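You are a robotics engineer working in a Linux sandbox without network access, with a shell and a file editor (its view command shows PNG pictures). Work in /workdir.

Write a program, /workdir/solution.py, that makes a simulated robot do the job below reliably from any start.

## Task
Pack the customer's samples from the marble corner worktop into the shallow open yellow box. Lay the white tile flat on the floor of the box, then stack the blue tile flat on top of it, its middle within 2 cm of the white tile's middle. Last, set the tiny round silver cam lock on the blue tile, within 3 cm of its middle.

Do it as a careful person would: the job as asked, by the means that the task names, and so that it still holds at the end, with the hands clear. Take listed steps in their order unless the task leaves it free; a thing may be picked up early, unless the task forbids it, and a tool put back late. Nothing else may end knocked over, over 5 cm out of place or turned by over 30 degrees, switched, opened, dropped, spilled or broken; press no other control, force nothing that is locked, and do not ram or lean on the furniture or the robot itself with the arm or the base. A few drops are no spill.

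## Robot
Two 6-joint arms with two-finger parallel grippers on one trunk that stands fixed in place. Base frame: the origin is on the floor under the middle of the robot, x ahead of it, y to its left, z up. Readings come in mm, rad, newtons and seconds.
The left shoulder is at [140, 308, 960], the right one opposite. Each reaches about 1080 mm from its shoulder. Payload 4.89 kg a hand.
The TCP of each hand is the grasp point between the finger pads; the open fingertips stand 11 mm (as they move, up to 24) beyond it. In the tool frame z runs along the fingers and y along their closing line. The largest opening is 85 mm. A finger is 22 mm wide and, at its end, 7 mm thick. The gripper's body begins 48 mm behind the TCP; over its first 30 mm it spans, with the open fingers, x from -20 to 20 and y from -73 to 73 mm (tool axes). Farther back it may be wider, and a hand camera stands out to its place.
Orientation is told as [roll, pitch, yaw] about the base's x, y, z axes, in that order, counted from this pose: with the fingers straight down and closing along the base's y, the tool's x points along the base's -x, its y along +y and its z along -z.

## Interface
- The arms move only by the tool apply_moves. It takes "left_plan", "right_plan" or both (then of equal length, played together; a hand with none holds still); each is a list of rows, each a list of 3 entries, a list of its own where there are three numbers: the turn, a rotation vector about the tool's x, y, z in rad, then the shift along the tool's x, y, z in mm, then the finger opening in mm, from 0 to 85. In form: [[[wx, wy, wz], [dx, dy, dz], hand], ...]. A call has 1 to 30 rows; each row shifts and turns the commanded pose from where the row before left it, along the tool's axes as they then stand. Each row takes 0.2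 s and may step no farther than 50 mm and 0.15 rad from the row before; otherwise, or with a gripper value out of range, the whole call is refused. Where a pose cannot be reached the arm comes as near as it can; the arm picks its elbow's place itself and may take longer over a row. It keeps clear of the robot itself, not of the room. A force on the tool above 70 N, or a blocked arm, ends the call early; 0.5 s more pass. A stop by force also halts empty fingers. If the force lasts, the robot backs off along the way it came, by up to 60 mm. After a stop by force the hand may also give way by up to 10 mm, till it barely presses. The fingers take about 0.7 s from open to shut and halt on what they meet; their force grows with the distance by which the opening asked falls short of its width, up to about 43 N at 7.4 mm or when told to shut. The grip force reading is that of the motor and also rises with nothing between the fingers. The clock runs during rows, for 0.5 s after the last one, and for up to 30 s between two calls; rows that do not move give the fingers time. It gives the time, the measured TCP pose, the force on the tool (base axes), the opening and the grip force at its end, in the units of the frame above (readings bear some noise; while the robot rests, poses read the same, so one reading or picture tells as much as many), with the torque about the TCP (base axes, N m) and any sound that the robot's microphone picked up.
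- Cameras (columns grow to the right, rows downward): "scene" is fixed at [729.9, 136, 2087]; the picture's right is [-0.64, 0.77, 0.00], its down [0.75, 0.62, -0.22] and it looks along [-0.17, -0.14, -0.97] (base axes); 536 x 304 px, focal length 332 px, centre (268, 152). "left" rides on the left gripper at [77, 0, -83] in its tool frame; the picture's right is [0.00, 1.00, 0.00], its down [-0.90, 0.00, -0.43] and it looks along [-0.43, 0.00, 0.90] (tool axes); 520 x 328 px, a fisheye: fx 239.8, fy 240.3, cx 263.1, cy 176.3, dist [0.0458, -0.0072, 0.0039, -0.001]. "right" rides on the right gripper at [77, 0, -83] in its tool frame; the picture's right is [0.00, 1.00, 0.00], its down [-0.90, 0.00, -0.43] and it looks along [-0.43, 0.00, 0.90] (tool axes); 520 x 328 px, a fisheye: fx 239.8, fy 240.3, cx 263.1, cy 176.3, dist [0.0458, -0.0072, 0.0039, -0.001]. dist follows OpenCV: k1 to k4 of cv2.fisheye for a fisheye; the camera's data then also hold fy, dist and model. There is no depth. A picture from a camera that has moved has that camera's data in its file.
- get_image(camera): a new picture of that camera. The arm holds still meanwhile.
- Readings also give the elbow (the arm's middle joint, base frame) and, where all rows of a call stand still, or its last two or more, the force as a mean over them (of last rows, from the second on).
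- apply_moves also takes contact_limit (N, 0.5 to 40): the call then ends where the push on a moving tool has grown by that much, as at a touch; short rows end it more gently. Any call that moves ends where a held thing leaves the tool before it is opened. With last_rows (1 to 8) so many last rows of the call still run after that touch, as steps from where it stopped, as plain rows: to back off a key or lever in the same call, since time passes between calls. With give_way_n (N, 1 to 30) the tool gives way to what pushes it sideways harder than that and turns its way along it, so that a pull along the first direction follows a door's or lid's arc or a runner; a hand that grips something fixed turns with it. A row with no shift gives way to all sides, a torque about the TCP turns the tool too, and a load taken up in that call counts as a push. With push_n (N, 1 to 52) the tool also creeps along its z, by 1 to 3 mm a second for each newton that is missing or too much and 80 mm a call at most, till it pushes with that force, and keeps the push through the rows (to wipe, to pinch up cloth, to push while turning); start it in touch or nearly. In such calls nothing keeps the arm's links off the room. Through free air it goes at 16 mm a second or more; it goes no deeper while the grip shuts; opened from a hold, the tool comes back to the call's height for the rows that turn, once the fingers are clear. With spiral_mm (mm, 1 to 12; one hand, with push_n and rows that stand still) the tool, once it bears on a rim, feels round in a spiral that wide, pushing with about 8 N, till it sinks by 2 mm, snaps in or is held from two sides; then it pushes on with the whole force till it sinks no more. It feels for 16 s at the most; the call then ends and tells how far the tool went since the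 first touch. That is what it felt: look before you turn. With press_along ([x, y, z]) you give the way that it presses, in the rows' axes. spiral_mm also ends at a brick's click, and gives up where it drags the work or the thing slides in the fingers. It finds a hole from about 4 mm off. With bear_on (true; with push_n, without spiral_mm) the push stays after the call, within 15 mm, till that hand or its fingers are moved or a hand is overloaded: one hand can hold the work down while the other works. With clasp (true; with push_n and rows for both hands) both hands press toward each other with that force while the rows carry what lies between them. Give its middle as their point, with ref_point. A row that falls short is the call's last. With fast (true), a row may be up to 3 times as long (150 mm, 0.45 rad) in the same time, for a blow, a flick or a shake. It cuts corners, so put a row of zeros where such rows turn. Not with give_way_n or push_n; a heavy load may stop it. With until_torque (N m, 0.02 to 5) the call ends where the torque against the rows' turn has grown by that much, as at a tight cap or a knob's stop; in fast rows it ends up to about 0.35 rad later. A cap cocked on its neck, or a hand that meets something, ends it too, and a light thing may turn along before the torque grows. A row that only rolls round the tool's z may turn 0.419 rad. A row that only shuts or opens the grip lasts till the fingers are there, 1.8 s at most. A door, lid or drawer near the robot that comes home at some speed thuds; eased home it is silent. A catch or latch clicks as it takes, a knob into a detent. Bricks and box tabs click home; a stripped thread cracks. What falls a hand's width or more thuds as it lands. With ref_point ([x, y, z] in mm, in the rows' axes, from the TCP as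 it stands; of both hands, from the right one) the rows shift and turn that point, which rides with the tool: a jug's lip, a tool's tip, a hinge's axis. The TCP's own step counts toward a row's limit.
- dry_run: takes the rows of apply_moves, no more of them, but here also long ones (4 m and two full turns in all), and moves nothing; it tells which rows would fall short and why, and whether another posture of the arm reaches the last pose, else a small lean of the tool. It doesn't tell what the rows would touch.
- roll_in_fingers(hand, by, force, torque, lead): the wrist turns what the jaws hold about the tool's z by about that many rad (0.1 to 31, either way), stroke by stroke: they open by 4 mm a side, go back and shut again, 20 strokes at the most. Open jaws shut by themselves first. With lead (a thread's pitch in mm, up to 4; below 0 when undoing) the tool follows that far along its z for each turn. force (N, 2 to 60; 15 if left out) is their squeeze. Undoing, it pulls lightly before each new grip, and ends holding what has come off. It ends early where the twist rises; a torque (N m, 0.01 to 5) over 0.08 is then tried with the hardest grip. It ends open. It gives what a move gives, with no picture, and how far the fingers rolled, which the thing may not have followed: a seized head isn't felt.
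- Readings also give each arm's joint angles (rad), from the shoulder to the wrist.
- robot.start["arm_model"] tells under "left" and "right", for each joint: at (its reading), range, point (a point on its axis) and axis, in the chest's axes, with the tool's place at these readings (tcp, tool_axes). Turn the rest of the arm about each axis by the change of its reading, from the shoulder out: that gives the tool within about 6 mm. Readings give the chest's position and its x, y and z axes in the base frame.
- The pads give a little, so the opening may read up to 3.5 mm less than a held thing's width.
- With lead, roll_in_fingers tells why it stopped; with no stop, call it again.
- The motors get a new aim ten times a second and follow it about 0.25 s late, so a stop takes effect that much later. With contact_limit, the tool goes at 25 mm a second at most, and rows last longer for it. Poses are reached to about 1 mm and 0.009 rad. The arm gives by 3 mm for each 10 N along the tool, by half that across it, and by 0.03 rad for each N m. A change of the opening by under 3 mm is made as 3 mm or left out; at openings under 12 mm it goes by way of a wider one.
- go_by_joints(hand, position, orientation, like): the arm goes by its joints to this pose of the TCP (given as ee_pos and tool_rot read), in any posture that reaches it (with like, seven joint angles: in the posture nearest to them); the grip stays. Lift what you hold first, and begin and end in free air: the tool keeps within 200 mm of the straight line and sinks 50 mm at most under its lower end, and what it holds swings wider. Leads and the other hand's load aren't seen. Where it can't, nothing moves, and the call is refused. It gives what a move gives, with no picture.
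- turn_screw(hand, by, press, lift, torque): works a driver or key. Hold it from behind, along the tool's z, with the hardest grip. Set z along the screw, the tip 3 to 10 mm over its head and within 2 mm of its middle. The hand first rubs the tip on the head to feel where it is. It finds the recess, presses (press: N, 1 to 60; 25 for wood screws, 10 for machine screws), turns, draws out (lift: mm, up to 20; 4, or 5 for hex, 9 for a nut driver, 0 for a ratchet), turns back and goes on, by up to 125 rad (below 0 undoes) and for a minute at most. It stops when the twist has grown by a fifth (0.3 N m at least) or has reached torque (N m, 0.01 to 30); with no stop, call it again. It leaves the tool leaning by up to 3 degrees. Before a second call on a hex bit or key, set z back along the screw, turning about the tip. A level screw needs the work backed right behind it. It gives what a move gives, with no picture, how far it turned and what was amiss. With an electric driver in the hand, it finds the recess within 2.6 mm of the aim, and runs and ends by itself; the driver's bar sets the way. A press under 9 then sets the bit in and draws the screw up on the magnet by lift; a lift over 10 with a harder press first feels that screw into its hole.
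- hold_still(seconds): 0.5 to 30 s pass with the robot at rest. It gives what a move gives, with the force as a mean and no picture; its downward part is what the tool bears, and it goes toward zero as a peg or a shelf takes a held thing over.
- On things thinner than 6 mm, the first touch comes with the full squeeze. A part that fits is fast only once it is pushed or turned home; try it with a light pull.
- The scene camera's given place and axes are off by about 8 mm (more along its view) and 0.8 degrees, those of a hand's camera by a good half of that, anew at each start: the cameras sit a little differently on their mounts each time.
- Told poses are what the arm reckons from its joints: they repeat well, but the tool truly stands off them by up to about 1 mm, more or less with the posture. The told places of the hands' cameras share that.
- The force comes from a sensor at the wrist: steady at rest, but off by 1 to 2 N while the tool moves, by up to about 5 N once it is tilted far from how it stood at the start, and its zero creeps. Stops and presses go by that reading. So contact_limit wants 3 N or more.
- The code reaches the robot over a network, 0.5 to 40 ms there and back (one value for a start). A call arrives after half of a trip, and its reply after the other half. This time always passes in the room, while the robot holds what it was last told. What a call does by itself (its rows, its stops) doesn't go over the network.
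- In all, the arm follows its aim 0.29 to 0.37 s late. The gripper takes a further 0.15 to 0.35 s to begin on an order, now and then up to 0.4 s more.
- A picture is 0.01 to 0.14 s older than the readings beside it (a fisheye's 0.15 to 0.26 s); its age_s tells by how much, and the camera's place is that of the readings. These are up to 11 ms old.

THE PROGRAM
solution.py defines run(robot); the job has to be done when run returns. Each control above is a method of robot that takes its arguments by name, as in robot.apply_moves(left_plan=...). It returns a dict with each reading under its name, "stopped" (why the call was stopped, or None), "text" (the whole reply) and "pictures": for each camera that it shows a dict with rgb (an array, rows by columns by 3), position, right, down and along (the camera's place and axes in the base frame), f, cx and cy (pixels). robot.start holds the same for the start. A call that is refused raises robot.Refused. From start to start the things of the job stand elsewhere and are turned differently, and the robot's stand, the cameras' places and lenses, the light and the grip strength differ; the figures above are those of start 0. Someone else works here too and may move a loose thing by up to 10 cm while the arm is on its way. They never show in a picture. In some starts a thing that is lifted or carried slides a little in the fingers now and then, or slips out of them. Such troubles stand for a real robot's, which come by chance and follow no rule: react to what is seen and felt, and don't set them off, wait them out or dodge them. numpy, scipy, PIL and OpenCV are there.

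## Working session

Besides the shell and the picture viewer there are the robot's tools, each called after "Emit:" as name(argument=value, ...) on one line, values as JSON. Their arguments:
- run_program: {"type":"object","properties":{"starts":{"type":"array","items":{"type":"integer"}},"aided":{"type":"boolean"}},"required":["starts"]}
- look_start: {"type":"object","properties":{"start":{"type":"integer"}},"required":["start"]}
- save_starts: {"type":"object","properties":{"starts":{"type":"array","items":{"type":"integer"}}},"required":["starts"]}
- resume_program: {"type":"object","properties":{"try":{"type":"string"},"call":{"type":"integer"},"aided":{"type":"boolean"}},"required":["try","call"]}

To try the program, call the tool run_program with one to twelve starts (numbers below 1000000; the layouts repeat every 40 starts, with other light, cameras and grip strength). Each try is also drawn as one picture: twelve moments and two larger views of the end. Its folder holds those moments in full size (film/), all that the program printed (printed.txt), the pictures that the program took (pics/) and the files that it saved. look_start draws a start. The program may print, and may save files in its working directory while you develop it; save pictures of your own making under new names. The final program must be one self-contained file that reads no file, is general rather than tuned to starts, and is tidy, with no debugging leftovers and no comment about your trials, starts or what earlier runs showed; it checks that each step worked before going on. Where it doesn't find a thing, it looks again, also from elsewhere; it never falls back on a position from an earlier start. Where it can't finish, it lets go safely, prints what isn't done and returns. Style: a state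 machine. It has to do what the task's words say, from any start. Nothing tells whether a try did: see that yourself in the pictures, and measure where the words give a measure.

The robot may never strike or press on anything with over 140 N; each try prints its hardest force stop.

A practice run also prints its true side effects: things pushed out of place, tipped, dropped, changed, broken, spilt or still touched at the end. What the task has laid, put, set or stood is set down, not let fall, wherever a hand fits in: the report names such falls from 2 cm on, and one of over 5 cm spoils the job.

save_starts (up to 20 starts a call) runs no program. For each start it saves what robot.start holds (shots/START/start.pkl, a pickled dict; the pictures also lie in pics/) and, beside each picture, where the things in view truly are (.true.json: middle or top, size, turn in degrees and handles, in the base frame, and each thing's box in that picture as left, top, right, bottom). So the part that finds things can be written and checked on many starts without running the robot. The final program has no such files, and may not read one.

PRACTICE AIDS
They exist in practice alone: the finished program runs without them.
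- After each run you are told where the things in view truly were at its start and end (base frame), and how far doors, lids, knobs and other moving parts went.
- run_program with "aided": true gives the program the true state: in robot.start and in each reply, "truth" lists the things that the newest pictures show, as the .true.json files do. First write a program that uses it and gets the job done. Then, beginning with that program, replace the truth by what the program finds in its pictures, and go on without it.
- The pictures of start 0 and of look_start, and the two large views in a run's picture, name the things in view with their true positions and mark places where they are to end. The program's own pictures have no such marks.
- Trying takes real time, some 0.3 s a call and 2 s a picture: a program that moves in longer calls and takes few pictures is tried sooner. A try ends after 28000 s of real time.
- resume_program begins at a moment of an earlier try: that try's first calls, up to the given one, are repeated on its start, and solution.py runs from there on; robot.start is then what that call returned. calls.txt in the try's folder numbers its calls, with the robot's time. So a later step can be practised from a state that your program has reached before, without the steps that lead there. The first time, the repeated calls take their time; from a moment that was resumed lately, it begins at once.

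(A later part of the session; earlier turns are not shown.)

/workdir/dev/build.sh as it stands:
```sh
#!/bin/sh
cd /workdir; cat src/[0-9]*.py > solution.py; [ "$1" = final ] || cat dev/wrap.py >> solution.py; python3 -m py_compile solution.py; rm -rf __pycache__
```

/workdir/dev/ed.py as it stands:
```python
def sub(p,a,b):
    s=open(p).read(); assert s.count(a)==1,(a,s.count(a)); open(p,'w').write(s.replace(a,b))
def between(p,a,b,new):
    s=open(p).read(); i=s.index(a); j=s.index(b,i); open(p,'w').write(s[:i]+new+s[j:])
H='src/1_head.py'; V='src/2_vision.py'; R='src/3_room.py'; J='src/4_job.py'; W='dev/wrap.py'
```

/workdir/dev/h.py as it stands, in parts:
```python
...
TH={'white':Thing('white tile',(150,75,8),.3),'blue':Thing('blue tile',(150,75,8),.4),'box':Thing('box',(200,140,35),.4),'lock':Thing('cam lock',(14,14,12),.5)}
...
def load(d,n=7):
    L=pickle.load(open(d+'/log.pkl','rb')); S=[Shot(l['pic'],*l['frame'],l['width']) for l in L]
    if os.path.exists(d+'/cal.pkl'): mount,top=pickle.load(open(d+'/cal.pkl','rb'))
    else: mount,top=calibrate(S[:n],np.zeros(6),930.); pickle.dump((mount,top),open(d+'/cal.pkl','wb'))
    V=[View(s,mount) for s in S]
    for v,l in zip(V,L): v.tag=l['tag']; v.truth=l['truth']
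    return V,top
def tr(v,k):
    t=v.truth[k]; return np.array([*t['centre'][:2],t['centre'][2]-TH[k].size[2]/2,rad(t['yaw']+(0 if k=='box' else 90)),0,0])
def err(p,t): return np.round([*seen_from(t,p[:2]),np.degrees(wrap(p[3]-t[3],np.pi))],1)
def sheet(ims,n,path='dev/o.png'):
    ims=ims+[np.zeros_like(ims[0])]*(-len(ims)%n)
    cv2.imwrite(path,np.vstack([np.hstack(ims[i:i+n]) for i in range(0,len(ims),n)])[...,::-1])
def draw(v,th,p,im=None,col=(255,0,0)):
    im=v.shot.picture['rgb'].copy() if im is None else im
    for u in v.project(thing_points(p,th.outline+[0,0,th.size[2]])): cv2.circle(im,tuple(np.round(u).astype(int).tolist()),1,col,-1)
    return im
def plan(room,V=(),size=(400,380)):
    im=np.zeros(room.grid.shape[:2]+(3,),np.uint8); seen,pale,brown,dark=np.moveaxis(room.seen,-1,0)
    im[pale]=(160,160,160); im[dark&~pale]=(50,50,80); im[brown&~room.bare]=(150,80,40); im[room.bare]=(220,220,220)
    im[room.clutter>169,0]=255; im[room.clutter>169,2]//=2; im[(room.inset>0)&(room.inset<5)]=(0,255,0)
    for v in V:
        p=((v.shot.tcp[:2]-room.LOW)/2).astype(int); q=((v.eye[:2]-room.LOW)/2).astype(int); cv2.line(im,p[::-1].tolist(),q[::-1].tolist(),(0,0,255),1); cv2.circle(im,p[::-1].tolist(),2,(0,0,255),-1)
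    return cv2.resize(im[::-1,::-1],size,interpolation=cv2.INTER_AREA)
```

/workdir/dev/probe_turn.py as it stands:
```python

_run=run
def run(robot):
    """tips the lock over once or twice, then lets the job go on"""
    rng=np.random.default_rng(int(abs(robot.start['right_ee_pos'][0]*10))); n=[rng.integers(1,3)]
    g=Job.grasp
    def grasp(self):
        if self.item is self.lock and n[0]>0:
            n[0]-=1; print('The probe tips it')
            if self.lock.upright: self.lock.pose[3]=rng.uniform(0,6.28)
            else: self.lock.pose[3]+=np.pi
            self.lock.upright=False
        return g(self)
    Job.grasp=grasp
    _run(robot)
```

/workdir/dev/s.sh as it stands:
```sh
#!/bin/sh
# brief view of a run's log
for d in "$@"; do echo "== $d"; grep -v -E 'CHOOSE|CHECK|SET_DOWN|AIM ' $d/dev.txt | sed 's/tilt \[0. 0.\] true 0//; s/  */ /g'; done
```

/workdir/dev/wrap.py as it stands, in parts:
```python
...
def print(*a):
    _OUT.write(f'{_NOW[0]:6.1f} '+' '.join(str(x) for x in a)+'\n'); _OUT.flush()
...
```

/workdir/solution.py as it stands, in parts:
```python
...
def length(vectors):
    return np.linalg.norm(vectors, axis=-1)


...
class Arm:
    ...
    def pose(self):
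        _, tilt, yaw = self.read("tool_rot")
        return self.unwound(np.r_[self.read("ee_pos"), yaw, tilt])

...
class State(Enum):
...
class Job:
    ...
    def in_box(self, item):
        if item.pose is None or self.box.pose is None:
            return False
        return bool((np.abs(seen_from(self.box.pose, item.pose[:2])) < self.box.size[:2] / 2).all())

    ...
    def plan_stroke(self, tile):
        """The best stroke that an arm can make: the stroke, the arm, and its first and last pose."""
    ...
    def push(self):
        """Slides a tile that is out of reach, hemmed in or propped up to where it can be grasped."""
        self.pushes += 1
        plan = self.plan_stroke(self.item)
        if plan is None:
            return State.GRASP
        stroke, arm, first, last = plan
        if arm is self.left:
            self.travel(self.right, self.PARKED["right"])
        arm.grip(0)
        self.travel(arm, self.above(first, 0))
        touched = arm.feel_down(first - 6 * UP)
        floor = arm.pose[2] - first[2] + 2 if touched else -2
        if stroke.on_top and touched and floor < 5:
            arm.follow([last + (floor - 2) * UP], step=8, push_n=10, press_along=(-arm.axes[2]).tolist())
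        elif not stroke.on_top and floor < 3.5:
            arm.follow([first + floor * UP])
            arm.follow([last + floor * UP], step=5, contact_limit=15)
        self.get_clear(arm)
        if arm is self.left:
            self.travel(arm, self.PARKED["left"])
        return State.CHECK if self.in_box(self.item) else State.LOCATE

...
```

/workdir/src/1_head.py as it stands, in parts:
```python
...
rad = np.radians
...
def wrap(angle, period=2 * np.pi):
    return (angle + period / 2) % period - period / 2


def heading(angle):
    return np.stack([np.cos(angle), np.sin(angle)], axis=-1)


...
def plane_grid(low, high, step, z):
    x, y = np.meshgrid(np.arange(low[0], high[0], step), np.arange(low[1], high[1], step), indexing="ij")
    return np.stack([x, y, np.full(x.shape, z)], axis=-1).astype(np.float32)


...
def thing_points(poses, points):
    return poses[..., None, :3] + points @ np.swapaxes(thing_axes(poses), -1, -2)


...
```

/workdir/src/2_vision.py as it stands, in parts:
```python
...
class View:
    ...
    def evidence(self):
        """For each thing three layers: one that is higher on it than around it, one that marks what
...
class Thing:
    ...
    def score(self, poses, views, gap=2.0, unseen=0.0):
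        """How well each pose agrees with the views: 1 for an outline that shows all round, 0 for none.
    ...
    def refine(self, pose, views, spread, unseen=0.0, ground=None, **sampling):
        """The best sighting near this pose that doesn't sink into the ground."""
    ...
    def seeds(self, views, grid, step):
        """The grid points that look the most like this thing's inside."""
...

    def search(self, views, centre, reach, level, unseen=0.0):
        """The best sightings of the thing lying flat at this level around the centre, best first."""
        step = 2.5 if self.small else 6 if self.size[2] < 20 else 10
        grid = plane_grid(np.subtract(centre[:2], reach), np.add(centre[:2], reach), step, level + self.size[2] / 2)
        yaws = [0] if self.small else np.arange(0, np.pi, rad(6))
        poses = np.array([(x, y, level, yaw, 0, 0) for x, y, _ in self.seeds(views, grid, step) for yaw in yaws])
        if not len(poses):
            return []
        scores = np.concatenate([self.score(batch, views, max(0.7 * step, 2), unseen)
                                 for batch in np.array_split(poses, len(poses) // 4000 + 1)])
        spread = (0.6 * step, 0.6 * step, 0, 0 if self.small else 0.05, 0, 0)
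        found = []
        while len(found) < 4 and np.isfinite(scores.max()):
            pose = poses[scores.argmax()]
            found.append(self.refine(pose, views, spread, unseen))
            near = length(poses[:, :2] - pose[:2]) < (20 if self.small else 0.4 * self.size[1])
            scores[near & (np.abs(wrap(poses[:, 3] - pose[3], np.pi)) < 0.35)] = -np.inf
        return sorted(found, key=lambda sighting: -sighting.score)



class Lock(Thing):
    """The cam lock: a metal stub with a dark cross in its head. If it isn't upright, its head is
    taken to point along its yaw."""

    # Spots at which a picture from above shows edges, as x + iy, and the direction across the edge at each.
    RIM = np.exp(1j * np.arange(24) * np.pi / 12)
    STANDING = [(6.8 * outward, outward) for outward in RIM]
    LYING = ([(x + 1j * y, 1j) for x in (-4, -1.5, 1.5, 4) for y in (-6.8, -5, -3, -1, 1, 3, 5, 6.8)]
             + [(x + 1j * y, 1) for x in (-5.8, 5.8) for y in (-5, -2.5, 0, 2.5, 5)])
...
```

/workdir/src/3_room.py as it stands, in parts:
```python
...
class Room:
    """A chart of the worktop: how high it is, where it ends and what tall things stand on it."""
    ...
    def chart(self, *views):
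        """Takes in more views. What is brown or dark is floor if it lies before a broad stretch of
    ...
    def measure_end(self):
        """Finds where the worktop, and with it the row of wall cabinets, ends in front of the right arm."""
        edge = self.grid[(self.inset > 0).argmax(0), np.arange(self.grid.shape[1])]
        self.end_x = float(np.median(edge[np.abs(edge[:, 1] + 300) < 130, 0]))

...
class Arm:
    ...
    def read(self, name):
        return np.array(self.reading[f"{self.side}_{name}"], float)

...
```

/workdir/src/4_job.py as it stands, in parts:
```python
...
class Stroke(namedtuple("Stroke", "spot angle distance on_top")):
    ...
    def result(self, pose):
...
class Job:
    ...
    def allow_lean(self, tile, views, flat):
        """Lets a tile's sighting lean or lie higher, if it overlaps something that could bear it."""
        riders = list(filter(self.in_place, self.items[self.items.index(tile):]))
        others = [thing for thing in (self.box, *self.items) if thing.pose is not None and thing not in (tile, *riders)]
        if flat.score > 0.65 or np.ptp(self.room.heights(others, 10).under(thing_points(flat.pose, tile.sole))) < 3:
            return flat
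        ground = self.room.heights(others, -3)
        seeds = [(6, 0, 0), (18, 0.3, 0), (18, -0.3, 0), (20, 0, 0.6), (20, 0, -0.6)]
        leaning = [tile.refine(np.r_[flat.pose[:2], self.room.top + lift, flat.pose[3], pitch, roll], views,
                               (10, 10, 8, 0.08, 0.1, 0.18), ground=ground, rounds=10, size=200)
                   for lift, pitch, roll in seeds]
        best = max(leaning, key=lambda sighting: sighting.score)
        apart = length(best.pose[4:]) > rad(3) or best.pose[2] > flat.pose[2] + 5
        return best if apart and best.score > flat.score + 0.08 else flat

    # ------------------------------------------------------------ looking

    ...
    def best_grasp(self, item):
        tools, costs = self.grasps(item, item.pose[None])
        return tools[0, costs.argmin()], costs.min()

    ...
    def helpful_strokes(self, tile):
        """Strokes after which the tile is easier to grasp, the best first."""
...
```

```bash
cd /workdir; cat > /tmp/t1.py <<'EOF'
exec(open('dev/h.py').read())
class R: Refused=KeyError; start=pickle.load(open('shots/0/start.pkl','rb'))
V,top=load('runs/015_start19'); job=Job(R); job.room=Room(top); job.room.chart(*V[:9]); job.room.measure_end()
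job.box.pose=np.r_[708,-257,top,rad(-153),0,0]; job.white.pose=np.r_[1033,63,top,rad(117),0,0]; job.blue.pose=np.r_[931,-17,top,0,0,0]
st=job.helpful_strokes(job.white); print(len(st), job.best_grasp(job.white)[1])
for s in st[:12]: print(s, s.result(job.white.pose))
im=plan(job.room,size=(580,550))
for th in (job.white,job.blue,job.box):
    for p in thing_points(th.pose,th.outline):
        q=((p[:2]-job.room.LOW)/2).astype(int); cv2.circle(im,(579-int(q[1]),549-int(q[0])),1,(0,0,255),-1)
cv2.imwrite('dev/o.png',im[...,::-1])
EOF
python3 /tmp/t1.py
```

```text
1 35.24851767753714
Stroke(spot=array([-75. , -33.5,   0. ], dtype=float32), angle=np.float32(0.35), distance=15, on_top=False) [1021.65   72.75  931.54    2.05    0.      0.  ]
```

View /workdir/dev/o.png

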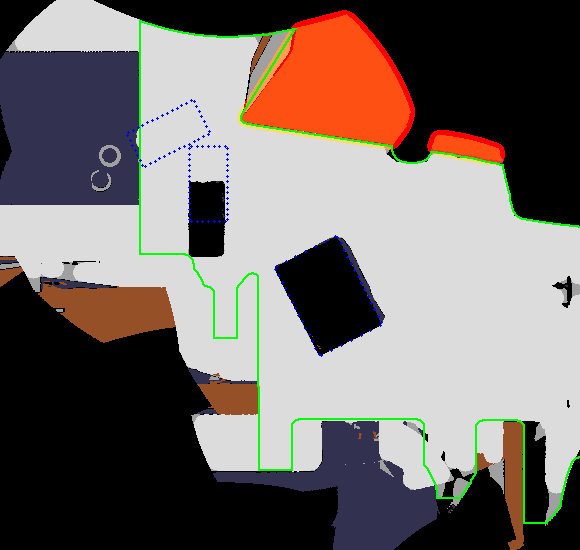

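```bash
cd /workdir; cat > /tmp/e.py <<'EOF'
exec(open('dev/ed.py').read())
sub(J,'''        """Slides a tile that is out of reach, hemmed in or propped up to where it can be grasped."""
        self.pushes += 1
        plan = self.plan_stroke(self.item)
        if plan is None:
            return State.GRASP
''','''        """Slides a tile that is out of reach, hemmed in or propped up to where it can be grasped.
        If no stroke helps, a loose item next to it is put aside first."""
        self.pushes += 1
        plan = self.plan_stroke(self.item)
        if plan is None:
            neighbours = [other for other in self.items if other is not self.item and not self.in_box(other)
                          and length(other.pose[:2] - self.item.pose[:2]) < 180]
            if not (neighbours and self.into_box):
                return State.GRASP
            self.item, self.into_box = neighbours[0], False
            return State.LOCATE
''')
EOF
python3 /tmp/e.py; dev/build.sh; cat dev/probe_turn.py >> solution.py
```

```text
(no output)
```

Emit:
run_program(starts=[18,5,2,13], aided=true)

```text
start 18: the program ran to its end; ended at 330 s after 214 calls; force stops 0; side effects: none; picture: runs/026_start18/film.png
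truly, at the start (base frame, mm): wall tile middle [964.0, 36.0, 934.0], turned -82.0 degrees; kit tray top [475.0, -219.0, 934.0], turned 172.0 degrees; wall tile middle [717.0, -276.0, 934.0], turned -90.0 degrees; cam lock middle [665.0, -459.0, 936.0], turned -112.0 degrees; kit tray middle [475.0, -219.0, 947.0], turned 172.0 degrees; left base top drawer middle [498.0, -343.0, 787.0], slid to 0.0 (shut 0.0, open 380.0)
truly, at the end (base frame, mm): wall tile middle [475.0, -219.0, 938.0], turned -98.0 degrees; kit tray top [475.0, -219.0, 934.0], turned 172.0 degrees; wall tile middle [474.0, -217.0, 946.0], turned -98.0 degrees; cam lock middle [475.0, -216.0, 956.0], turned -52.0 degrees; kit tray middle [475.0, -219.0, 947.0], turned 172.0 degrees; left base top drawer middle [498.0, -343.0, 787.0], slid to 0.0 (shut 0.0, open 380.0); hinge plate middle [695.0, -448.0, 1412.0], turned -176.0 degrees
truly, parts that move: left base top drawer slides from 0 (shut) to 380 (open) mm: 0 at the start, 0 to 0 on the way, 0 at the end
The probe tips it / The probe tips it / Both tiles and the cam lock are packed. | cpu 41 pushes 0 surveys 1 end 362.0

start 5: the program ran to its end; ended at 320 s after 199 calls; force stops 0; side effects: none; picture: runs/026_start5/film.png
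truly, at the start (base frame, mm): wall tile middle [1025.0, 45.0, 934.0], turned 62.0 degrees; kit tray top [529.0, -309.0, 934.0], turned 57.0 degrees; wall tile middle [750.0, -206.0, 934.0], turned -90.0 degrees; cam lock middle [683.0, -459.0, 936.0], turned -153.0 degrees; kit tray middle [529.0, -309.0, 947.0], turned 57.0 degrees; left base top drawer middle [498.0, -343.0, 787.0], slid to 0.0 (shut 0.0, open 380.0); hinge plate middle [695.0, -448.0, 1412.0], turned -176.0 degrees
truly, at the end (base frame, mm): wall tile middle [529.0, -312.0, 938.0], turned -33.0 degrees; kit tray top [529.0, -309.0, 934.0], turned 57.0 degrees; wall tile middle [529.0, -313.0, 946.0], turned -33.0 degrees; cam lock middle [529.0, -315.0, 956.0], turned 147.0 degrees; kit tray middle [529.0, -309.0, 947.0], turned 57.0 degrees; left base top drawer middle [498.0, -343.0, 787.0], slid to 0.0 (shut 0.0, open 380.0); hinge plate middle [695.0, -448.0, 1412.0], turned -176.0 degrees; faucet carton middle [993.0, -390.0, 1005.0], turned 171.0 degrees; hinge plate middle [697.0, -515.0, 1412.0], turned -180.0 degrees
truly, parts that move: left base top drawer slides from 0 (shut) to 380 (open) mm: 0 at the start, 0 to 0 on the way, 0 at the end; left base middle drawer slides from 0 (shut) to 380 (open) mm: 0 at the start, 0 to 0 on the way, 0 at the end
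The probe tips it / The probe tips it / Both tiles and the cam lock are packed. | cpu 41 pushes 1 surveys 1 end 362.0

start 2: the program ran to its end; ended at 322 s after 199 calls; force stops 0; side effects: none; picture: runs/026_start2/film.png
truly, at the start (base frame, mm): wall tile middle [930.0, 65.0, 934.0], turned 130.0 degrees; kit tray top [665.0, -436.0, 934.0], turned 137.0 degrees; wall tile middle [1001.0, -116.0, 934.0], turned -90.0 degrees; cam lock middle [865.0, -260.0, 936.0], turned 135.0 degrees; kit tray middle [665.0, -436.0, 947.0], turned 137.0 degrees
truly, at the end (base frame, mm): wall tile middle [665.0, -438.0, 938.0], turned -132.0 degrees; kit tray top [665.0, -436.0, 934.0], turned 137.0 degrees; wall tile middle [665.0, -439.0, 946.0], turned -133.0 degrees; cam lock middle [665.0, -440.0, 956.0], turned 46.0 degrees; kit tray middle [665.0, -436.0, 947.0], turned 137.0 degrees; left base top drawer middle [647.0, -344.0, 787.0], slid to 0.0 (shut 0.0, open 380.0)
truly, parts that move: left base top drawer slides from 0 (shut) to 380 (open) mm: 0 at the start, 0 to 0 on the way, 0 at the end
The fingers didn't get hold of the blue tile. / The probe tips it / Both tiles and the cam lock are packed. | cpu 38 pushes 0 surveys 1 end 512.0

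start 13: the program ran to its end; ended at 262 s after 163 calls; force stops 0; side effects: none; picture: runs/026_start13/film.png
truly, at the start (base frame, mm): wall tile middle [844.0, 52.0, 934.0], turned 171.0 degrees; kit tray top [639.0, -343.0, 934.0], turned 179.0 degrees; wall tile middle [785.0, -161.0, 934.0], turned -90.0 degrees; cam lock middle [697.0, -244.0, 936.0], turned -163.0 degrees; kit tray middle [639.0, -343.0, 947.0], turned 179.0 degrees; left base top drawer middle [598.0, -343.0, 787.0], slid to 0.0 (shut 0.0, open 380.0)
truly, at the end (base frame, mm): wall tile middle [626.0, -343.0, 938.0], turned 89.0 degrees; kit tray top [639.0, -343.0, 934.0], turned 179.0 degrees; wall tile middle [624.0, -342.0, 946.0], turned -91.0 degrees; cam lock middle [624.0, -342.0, 956.0], turned -177.0 degrees; kit tray middle [639.0, -343.0, 947.0], turned 179.0 degrees; left base top drawer middle [598.0, -343.0, 787.0], slid to 0.0 (shut 0.0, open 380.0); faucet carton middle [1042.0, -351.0, 1005.0], turned 171.0 degrees
truly, parts that move: left base top drawer slides from 0 (shut) to 380 (open) mm: 0 at the start, 0 to 0 on the way, 0 at the end; right sink cupboard door turns from 0 (shut) to 100 (open) degrees: 0 at the start, 0 to 0 on the way, 0 at the end; left base middle drawer slides from 0 (shut) to 380 (open) mm: 0 at the start, 0 to 0 on the way, 0 at the end
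The probe tips it / Both tiles and the cam lock are packed. | cpu 33 pushes 0 surveys 1 end 462.0
```

```bash
cd /workdir; dev/s.sh runs/026_start13 | cut -c1-190; dev/s.sh runs/026_start2 | grep -B8 -A8 "didn't get"| cut -c1-190
```

```text
== runs/026_start13
 0.0 PREPARE 
 3.7 SURVEY 
 36.9 find box v9 n10 0.94 [ 639.7 -343.5 931.6] err [-0.7 0.4 2.1] 0.3 
 36.9 find white tile v9 n10 0.71 [844.1 51.8 931.6] err [0.2 0.2 1.6] 0.3 
 36.9 find blue tile v9 n10 0.65 [ 785.5 -160.9 931.6] err [0.5 0.1 1.6] 0.2 
 36.9 find cam lock v9 n10 0.42 [ 698. -243.5 931.6] err [-0.2 1.1 1.6] 0.0 
 36.9 LOCATE WHITE 
 51.7 find white tile v10 n1 0.49 [839. 20.5 931.6] err [31.9 0. 1.6] 0.1 
 54.9 find white tile v11 n2 0.72 [844.5 51.6 931.6] err [0.3 0.6 1.6] 0.6 
 58.2 find white tile v12 n2 0.46 [846.4 65.2 931.6] err [-13.4 0.3 1.6] 0.9 
 58.2 GRASP WHITE 
 63.7 feel True F 1.7 1.6 above end; pose [845. 60.6 943.5] [ 81.9 -20.2]
 65.9 CARRY WHITE 
 80.0 feel True F -0.3 5.8 above end; pose [ 634.1 -343.4 952.3] [ -0.4 -20. ]
 87.6 truth white [627.0, -343.0, 980.0] -> [626.0, -343.0, 938.0] 89.0 tilt 0
 87.6 find box v14 n1 0.65 [ 639.8 -342.8 931.6] err [-0.8 -0.2 2.1] 0.6 
 87.6 find white tile v14 n1 0.51 [ 624.1 -342.9 935.6] err [ 1.9 -0. 1.6] 0.2 
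 90.4 find white tile v15 n2 0.56 [ 624. -342.8 935.6] err [ 2. -0.2 1.6] 0.1 
 90.4 LOCATE BLUE 
 96.2 find blue tile v16 n1 0.86 [ 785.3 -161.1 931.6] err [ 0.3 -0.1 1.6] 0.1 
 96.2 GRASP BLUE 
 101.2 feel True F 1.6 1.8 above end; pose [ 785. -161.5 940.5] [-0. 0.]
 103.3 CARRY BLUE 
 114.4 feel True F -2.1 5.6 above end; pose [ 625.1 -342.5 956.8] [-0.6 -0.1]
 121.8 truth blue [623.0, -343.0, 978.0] -> [624.0, -342.0, 946.0] -91.0 tilt 0
 121.8 find box v18 n1 0.64 [ 641.1 -343.8 931.6] err [-2.1 0.7 2.1] 0.5 
 121.8 find blue tile v18 n1 0.84 [ 624.3 -342.7 943.6] err [ 0.3 -0.7 1.6] 0.4 
 121.8 LOCATE CAM 
 130.1 find cam lock v19 n1 0.51 [ 702.2 -247.9 931.6] err [5.3 3.8 1.6] 0.0 
 132.8 inspect v20 True 0.83 0.41 up True 180.0 err [-0.6 1. 1.6] 0.0 
 132.8 GRASP CAM 
 132.8 The probe tips it
 146.4 feel True F 1.3 2.0 above end; pose [ 706.4 -239.8 954.9] [-158.4 -17.9]
 148.8 CARRY CAM aside
 156.6 feel True F 1.4 8.5 above end; pose [ 847.1 -427.6 956.1] [-150. 49.9]
 162.8 truth lock [697.0, -244.0, 936.0] -> [857.0, -421.0, 937.0] 29.0 tilt 90
 162.8 find box v21 n1 0.64 [ 640.7 -343.5 931.6] err [-1.7 0.5 2.1] 0.1 
 162.8 find blue tile v21 n1 0.83 [ 624.2 -342.6 943.6] err [ 0.2 -0.6 1.6] -0.0 
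 169.4 find cam lock v22 n1 0.54 [ 858.1 -425.6 931.6] err [-4.5 1.2 0.6] 0.0 tilt [0. 0.] true 90
 176.2 inspect v24 True 0.70 0.80 up False -150.0 err [ 0.4 -0.6 0.6] 0.0 tilt [0. 0.] true 90
 176.2 LOCATE CAM 
 178.9 find cam lock v25 n1 0.53 [ 857.7 -425.4 931.6] err [-4.2 1.5 0.6] 0.0 tilt [0. 0.] true 90
 185.9 inspect v27 True 0.74 0.79 up False -150.0 err [ 4.2 -0.8 0.6] 0.0 tilt [0. 0.] true 90
 185.9 GRASP CAM 
 191.5 feel True F 0.5 1.9 above end; pose [ 847.2 -421.8 954.8] [ 29.9 -18. ]
 193.9 CARRY CAM aside
 201.6 feel True F 2.4 6.9 above end; pose [ 535.3 -521.2 953.8] [ 0.1 50. ]
 209.0 truth lock [857.0, -421.0, 937.0] -> [522.0, -520.0, 936.0] -177.0 tilt 0
 209.0 find box v28 n1 0.64 [ 640. -343.2 931.6] err [-1. 0.2 2.1] 0.2 
 209.0 find blue tile v28 n1 0.86 [ 624.1 -342. 943.6] err [0.1 0. 1.6] 0.1 
 220.6 find cam lock v29 n1 0.67 [ 526.9 -525.2 931.6] err [5.4 4.6 1.6] 0.0 
 223.3 inspect v30 True 0.82 0.53 up True 180.0 err [0.4 0.5 1.6] 0.0 
 223.3 LOCATE CAM 
 229.8 find cam lock v31 n1 0.69 [ 522.8 -518.9 931.6] err [-1.1 0.9 1.6] 0.0 
 232.6 inspect v32 True 0.87 0.48 up True 180.0 err [-0.7 0.5 1.6] 0.0 
 232.6 GRASP CAM 
 238.4 feel True F 1.0 2.3 above end; pose [ 522.2 -519.3 952.9] [-30.2 0. ]
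 240.8 CARRY CAM 
 249.5 feel True F 0.9 5.7 above end; pose [ 624.7 -341.8 974.6] [-30.7 -0.2]
 255.9 truth lock [625.0, -342.0, 980.0] -> [624.0, -342.0, 956.0] -177.0 tilt 0
 255.9 find box v34 n1 0.64 [ 641.2 -343.7 931.6] err [-2.2 0.7 2.1] 0.3 
 255.9 find blue tile v34 n1 0.81 [ 624.8 -342.6 943.6] err [ 0.8 -0.6 1.6] 0.4 
 255.9 find cam lock v34 n1 0.87 [ 626.1 -341.5 951.6] err [-0.4 2.1 1.6] 0.0 
 259.5 inspect v35 True 0.99 0.46 up True 180.0 err [-0.8 1.7 1.6] 0.0 
 259.5 FINISH CAM 
 262.4 Both tiles and the cam lock are packed.
 82.2 feel True F -1.8 6.7 above end; pose [ 670.6 -442. 953. ] [-42.5 29.8]
 89.4 truth white [666.0, -439.0, 980.0] -> [665.0, -438.0, 938.0] -132.0 tilt 0
 89.4 find box v12 n1 0.65 [ 665.1 -436.3 931. ] err [-0.2 0.1 1.5] 0.4 
 89.4 find white tile v12 n1 0.56 [ 664.7 -438. 935. ] err [-0.2 -0.2 1. ] -0.6 
 89.4 LOCATE BLUE 
 94.3 find blue tile v13 n1 0.72 [ 997.9 -116.5 931. ] err [-3.1 -0.5 1. ] 0.1 
 94.3 GRASP BLUE 
 99.3 feel True F -0.2 3.7 above end; pose [ 991.6 -116.5 945.4] [ 0.1 -25.1]
 101.7 The fingers didn't get hold of the blue tile.
 104.3 LOCATE BLUE 
 106.7 truth blue [1001.0, -116.0, 934.0] -> [1023.0, -27.0, 934.0] -91.0 tilt 0
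 106.7 find blue tile v14 n1 0.34 [1025.9 -24.5 931. ] err [2.8 2.6 1. ] 0.7 
 114.8 find blue tile v15 n2 0.70 [1022. -27.6 931. ] err [-1. -0.6 1. ] 0.4 
 114.8 GRASP BLUE 
 119.8 feel True F 1.5 3.2 above end; pose [983.8 -26.8 945.7] [179.4 35. ]
 122.0 CARRY BLUE 
 137.1 feel True F 0.0 6.5 above end; pose [ 636.2 -411.4 961. ] [137.2 35.5]
```

```bash
cd /workdir; cat > /tmp/t2.py <<'EOF'
exec(open('dev/h.py').read())
V,top=load('runs/026_start13'); th=TH['white']; ims=[]
for i in (10,11,12):
    v=V[i]; t=tr(v,'white'); t[2]=top
    f=th.search([v],t,130,top); print(i,[(err(s.pose,t),round(float(s.score),2)) for s in f], 'true',th.refine(t,[v],(2,2,0,.01,0,0)).score)
    ims.append(draw(v,th,f[0].pose))
    e=v.evidence['white tile']; ims.append(np.dstack([np.clip(e[...,0]*40+128,0,255),np.clip(e[...,1]*120,0,255),e[...,2]*80]).astype(np.uint8))
sheet(ims,2)
EOF
python3 /tmp/t2.py
```

```text
10 [(array([31.8, -0. ,  0.1]), 0.49), (array([-16.4,  -0.4,   1.3]), 0.48), (array([65.4,  0.3, -0.4]), 0.23), (array([-49.4,  -0.4,   0.4]), 0.22)] true 0.744167
11 [(array([-13.6,   0.6,   1. ]), 0.42), (array([14.2,  0.9,  0.6]), 0.31), (array([49.5, -5.3,  8. ]), 0.13), (array([-55.9,   0.3,   0.5]), 0.04)] true 0.6055444
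12 [(array([ 0.6, -0.1,  0.6]), 0.72), (array([32.9,  0.1,  0.5]), 0.46), (array([-19.5,   0. ,   0.8]), 0.41), (array([62.4,  0.3, -0.1]), 0.24)] true 0.72402495
```

View /workdir/dev/o.png

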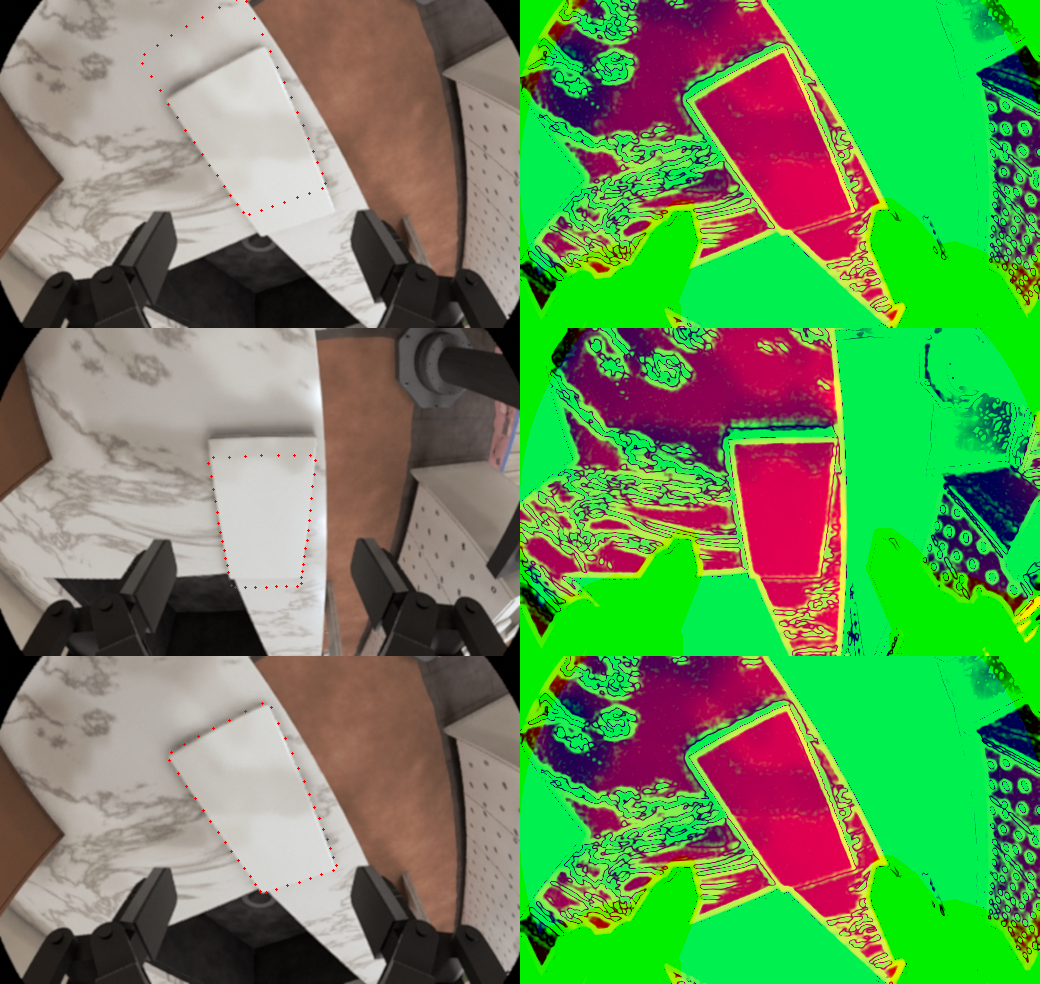

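```bash
cd /workdir; cat > /tmp/e.py <<'EOF'
exec(open('dev/ed.py').read())
sub(V,'''            found.append(self.refine(pose, views, spread, unseen))
''','''            sighting = self.refine(pose, views, spread, unseen)
            # The long sides fit as well wherever along them the outline is laid, so its ends are sought apart.
            shifts = np.linspace(-0.4, 0.4, 81)[:, None] * self.size[0]
            slid = sighting.pose + shifts * np.r_[heading(sighting.pose[3]), 0, 0, 0, 0]
            fits = self.score(slid, views, unseen=unseen)
            if fits.max() > sighting.score + 0.02:
                sighting = self.refine(slid[fits.argmax()], views, spread, unseen)
            found.append(sighting)
''')
sub(V,"sighting.score)\n\n\n\nclass Lock","sighting.score)\n\n\nclass Lock")
EOF
python3 /tmp/e.py; python3 /tmp/t2.py; ls runs | wc -l; nproc; cat > /tmp/t3.py <<'EOF'
exec(open('dev/h.py').read())
import multiprocessing as mp
cv2.setNumThreads(1)
def one(d):
    try: V,top=load(d)
    except Exception as e: return []
    out=[]
    for i,v in enumerate(V):
        for k,tags in (('white',('locate white',)),('blue',('locate blue',)),('box',('check',))):
            if not v.tag.startswith(tags) or k not in v.truth or v.truth[k]['tilt']>1: continue
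            t=tr(v,k)
            if abs(t[2]-930)>2: continue
            t[2]=top; f=TH[k].search([v],t+[7,5,0,0,0,0],130,top)
            out.append((d,i,k,err(f[0].pose,t) if f else np.full(3,999.),f[0].score if f else -1))
    return out
ds=[d for d in sorted(glob.glob('runs/0[12]*')) if os.path.exists(d+'/cal.pkl') and int(d[5:8])>=17]
print(len(ds))
with mp.Pool(os.cpu_count()) as p: R=sum(p.map(one,ds),[])
for k in('white','blue','box'):
    r=[x for x in R if x[2]==k]; print(k,len(r),'bad',sum(np.abs(x[3][:2]).max()>5 for x in r))
    for x in r:
        if np.abs(x[3][:2]).max()>5 and x[4]>.14: print('  ',x[0],x[1],x[3],round(float(x[4]),2))
EOF
time OMP_NUM_THREADS=1 python3 /tmp/t3.py
```

```text
10 [(array([0.3, 0. , 0.6]), 0.75), (array([0.3, 0.1, 0.6]), 0.75), (array([0.3, 0.1, 0.6]), 0.75), (array([31.9,  0.1,  0.1]), 0.49)] true 0.744167
11 [(array([1.3, 1. , 0.5]), 0.61), (array([1.3, 0.9, 0.5]), 0.6), (array([1.3, 1. , 0.5]), 0.6), (array([  0.6, -14.3,   6.6]), 0.24)] true 0.6055444
12 [(array([ 0.6, -0.2,  0.7]), 0.72), (array([ 0.7, -0.1,  0.6]), 0.72), (array([ 0.6, -0.1,  0.6]), 0.72), (array([32.9,  0.3,  0.5]), 0.46)] true 0.72402495
83
2
29
white 42 bad 3
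   runs/019_start12 10 [ 3.1 17.5  3.4] 0.28
   runs/019_start12 12 [ 2.1 17.1  3.5] 0.24
blue 26 bad 0
box 244 bad 94
real	0m32.010s
user	0m57.960s
sys	0m2.184s
```

```bash
cd /workdir; dev/s.sh runs/019_start12 | head -24 | cut -c1-170; sed -i 's#runs/026_start13#runs/019_start12#' /tmp/t2.py; python3 /tmp/t2.py
```

```text
== runs/019_start12
 0.0 PREPARE 
 4.2 SURVEY 
 37.5 find box v9 n10 0.89 [ 795.5 -310.2 930.8] err [1.5 0.8 1.3] -0.3 
 37.5 find white tile v9 n10 0.60 [852. 98.7 930.8] err [ 1.8 -0.9 0.8] 0.2 
 37.5 find blue tile v9 n10 0.69 [935.1 -54.7 930.8] err [1.1 1.3 0.8] 0.1 
 37.5 find cam lock v9 n10 0.56 [ 657.9 -521.3 930.8] err [-1.1 -1.6 0.8] 0.0 
 37.5 LOCATE WHITE 
 51.0 find white tile v10 n1 0.28 [833.8 101.4 930.8] err [ 3.2 17.5 0.8] 3.4 
 53.6 find white tile v11 n2 0.54 [852. 98. 930.8] err [ 1. -1. 0.8] 0.6 
 56.1 find white tile v12 n2 0.52 [851.9 97.3 930.8] err [ 0.3 -0.9 0.8] 0.6 
 56.1 GRASP WHITE 
 60.9 feel True F 2.0 3.0 above end; pose [851.6 91.9 944.5] [ 86.6 -25.1]
 63.1 CARRY WHITE 
 74.7 feel True F 1.2 6.6 above end; pose [ 788.7 -310.1 952.7] [ -1.6 -25.3]
 82.4 truth white [794.0, -310.0, 977.0] -> [795.0, -310.0, 938.0] -92.0 tilt 0
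 82.4 find box v14 n1 0.63 [ 796.3 -309.7 930.8] err [2.2 1.4 1.3] 0.4 
 82.4 find white tile v14 n1 0.60 [ 796. -308.2 934.8] err [1. 1.8 0.8] 0.4 
 82.4 LOCATE BLUE 
 88.1 find blue tile v15 n1 0.72 [932.8 -54.7 930.8] err [-1.2 1.3 0.8] 0.1 
 88.1 GRASP BLUE 
 93.1 feel True F 1.6 2.9 above end; pose [928.2 -54.7 943.9] [ 0.2 -19.9]
 95.5 CARRY BLUE 
 105.5 feel True F 0.1 6.9 above end; pose [ 791.8 -308.1 960.3] [ -1.5 -20.5]
10 [(array([ 3.1, 17.5,  3.4]), 0.28), (array([ 3.2, 17.5,  3.4]), 0.28), (array([ 6.8, -6.7, 20.3]), 0.06), (array([-32.6, -26.4, -88.6]), 0.0)] true 0.35915518
11 [(array([ 1.1, -0.9,  0.6]), 0.63), (array([ 1.1, -0.9,  0.6]), 0.63), (array([ 1.1, -0.9,  0.6]), 0.63), (array([  7. ,  10.1, -12. ]), 0.02)] true 0.6226517
12 [(array([ 2.1, 17.1,  3.5]), 0.24), (array([ 2.1, 17.1,  3.5]), 0.24), (array([ 2.7,  6.3, -7.4]), 0.11), (array([ 6.4, -6.8, 19.1]), 0.06)] true 0.35219783
```

View /workdir/dev/o.png

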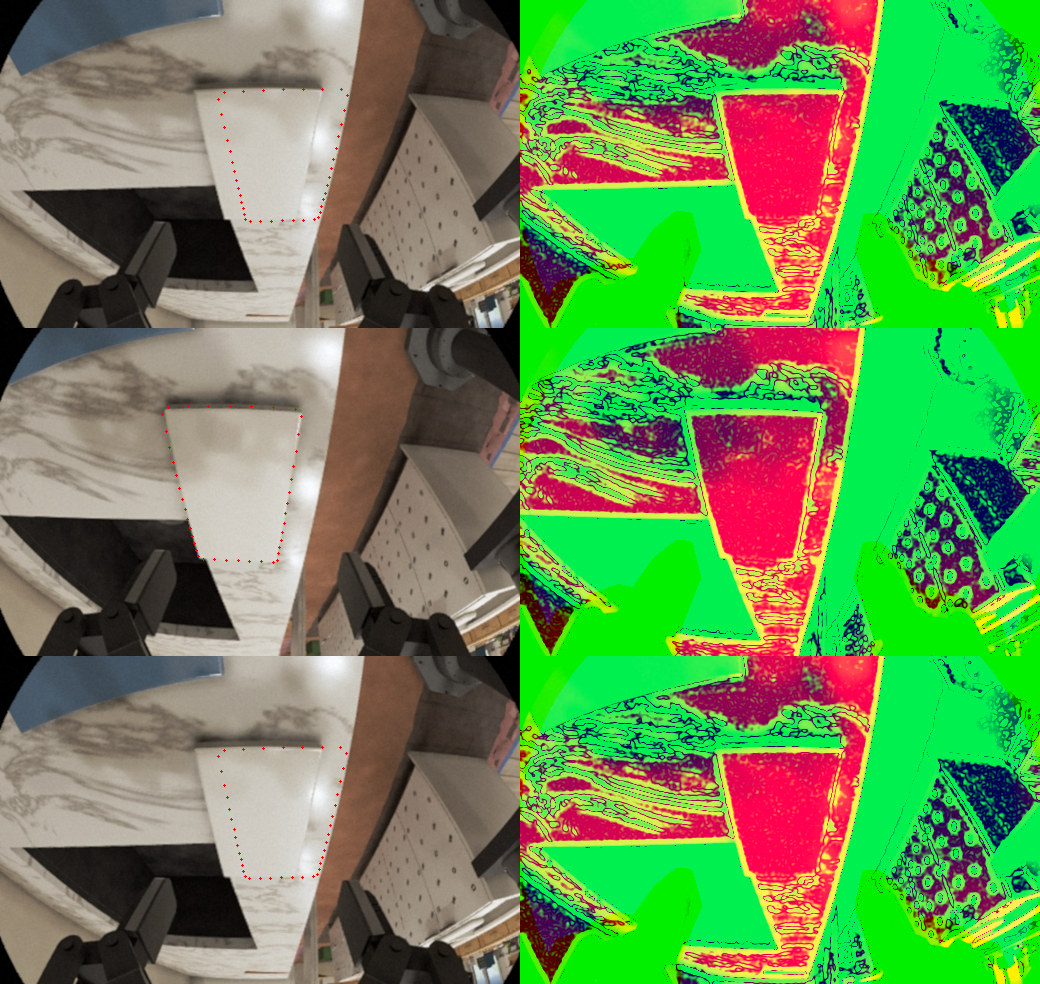

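```bash
cd /workdir; cat > /tmp/e.py <<'EOF'
exec(open('dev/ed.py').read())
between(V,'''    def search(self, views''','''class Lock(Thing)''','''    def settle(self, pose, views, spread, unseen):
        """The best sighting near this pose or anywhere along it, since the long sides fit there all alike."""
        sighting = self.refine(pose, views, spread, unseen)
        shifts = np.linspace(-0.4, 0.4, 81)[:, None] * self.size[0]
        slid = sighting.pose + shifts * np.r_[heading(sighting.pose[3]), 0, 0, 0, 0]
        scores = self.score(slid, views, unseen=unseen)
        if scores.max() > sighting.score + 0.02:
            return self.refine(slid[scores.argmax()], views, spread, unseen)
        return sighting

    def search(self, views, centre, reach, level, unseen=0.0):
        """The best sightings of the thing lying flat at this level around the centre, best first."""
        step = 2.5 if self.small else 6 if self.size[2] < 20 else 10
        grid = plane_grid(np.subtract(centre[:2], reach), np.add(centre[:2], reach), step, level + self.size[2] / 2)
        yaws = [0] if self.small else np.arange(0, np.pi, rad(6))
        poses = np.array([(x, y, level, yaw, 0, 0) for x, y, _ in self.seeds(views, grid, step) for yaw in yaws])
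        if not len(poses):
            return []
        scores = np.concatenate([self.score(batch, views, max(0.7 * step, 2), unseen)
                                 for batch in np.array_split(poses, len(poses) // 4000 + 1)])
        guesses = []
        while len(guesses) < 4 and np.isfinite(scores.max()):
            guesses.append(poses[scores.argmax()])
            near = length(poses[:, :2] - guesses[-1][:2]) < (20 if self.small else 0.4 * self.size[1])
            scores[near & (np.abs(wrap(poses[:, 3] - guesses[-1][3], np.pi)) < 0.35)] = -np.inf
        if self.pose is not None and not self.small:
            guesses.append(np.r_[self.pose[:2], level, self.pose[3], 0, 0])
        spread = (0.6 * step, 0.6 * step, 0, 0 if self.small else 0.05, 0, 0)
        return sorted((self.settle(guess, views, spread, unseen) for guess in guesses), key=lambda found: -found.score)


''')
EOF
python3 /tmp/e.py; sed -i 's/t\[2\]=top; f=TH/t[2]=top; TH[k].pose=t+[2,-2,0,.01,0,0]; f=TH/' /tmp/t3.py; OMP_NUM_THREADS=1 python3 /tmp/t3.py; dev/build.sh
```

```text
29
white 42 bad 1
blue 26 bad 0
box 244 bad 85
```

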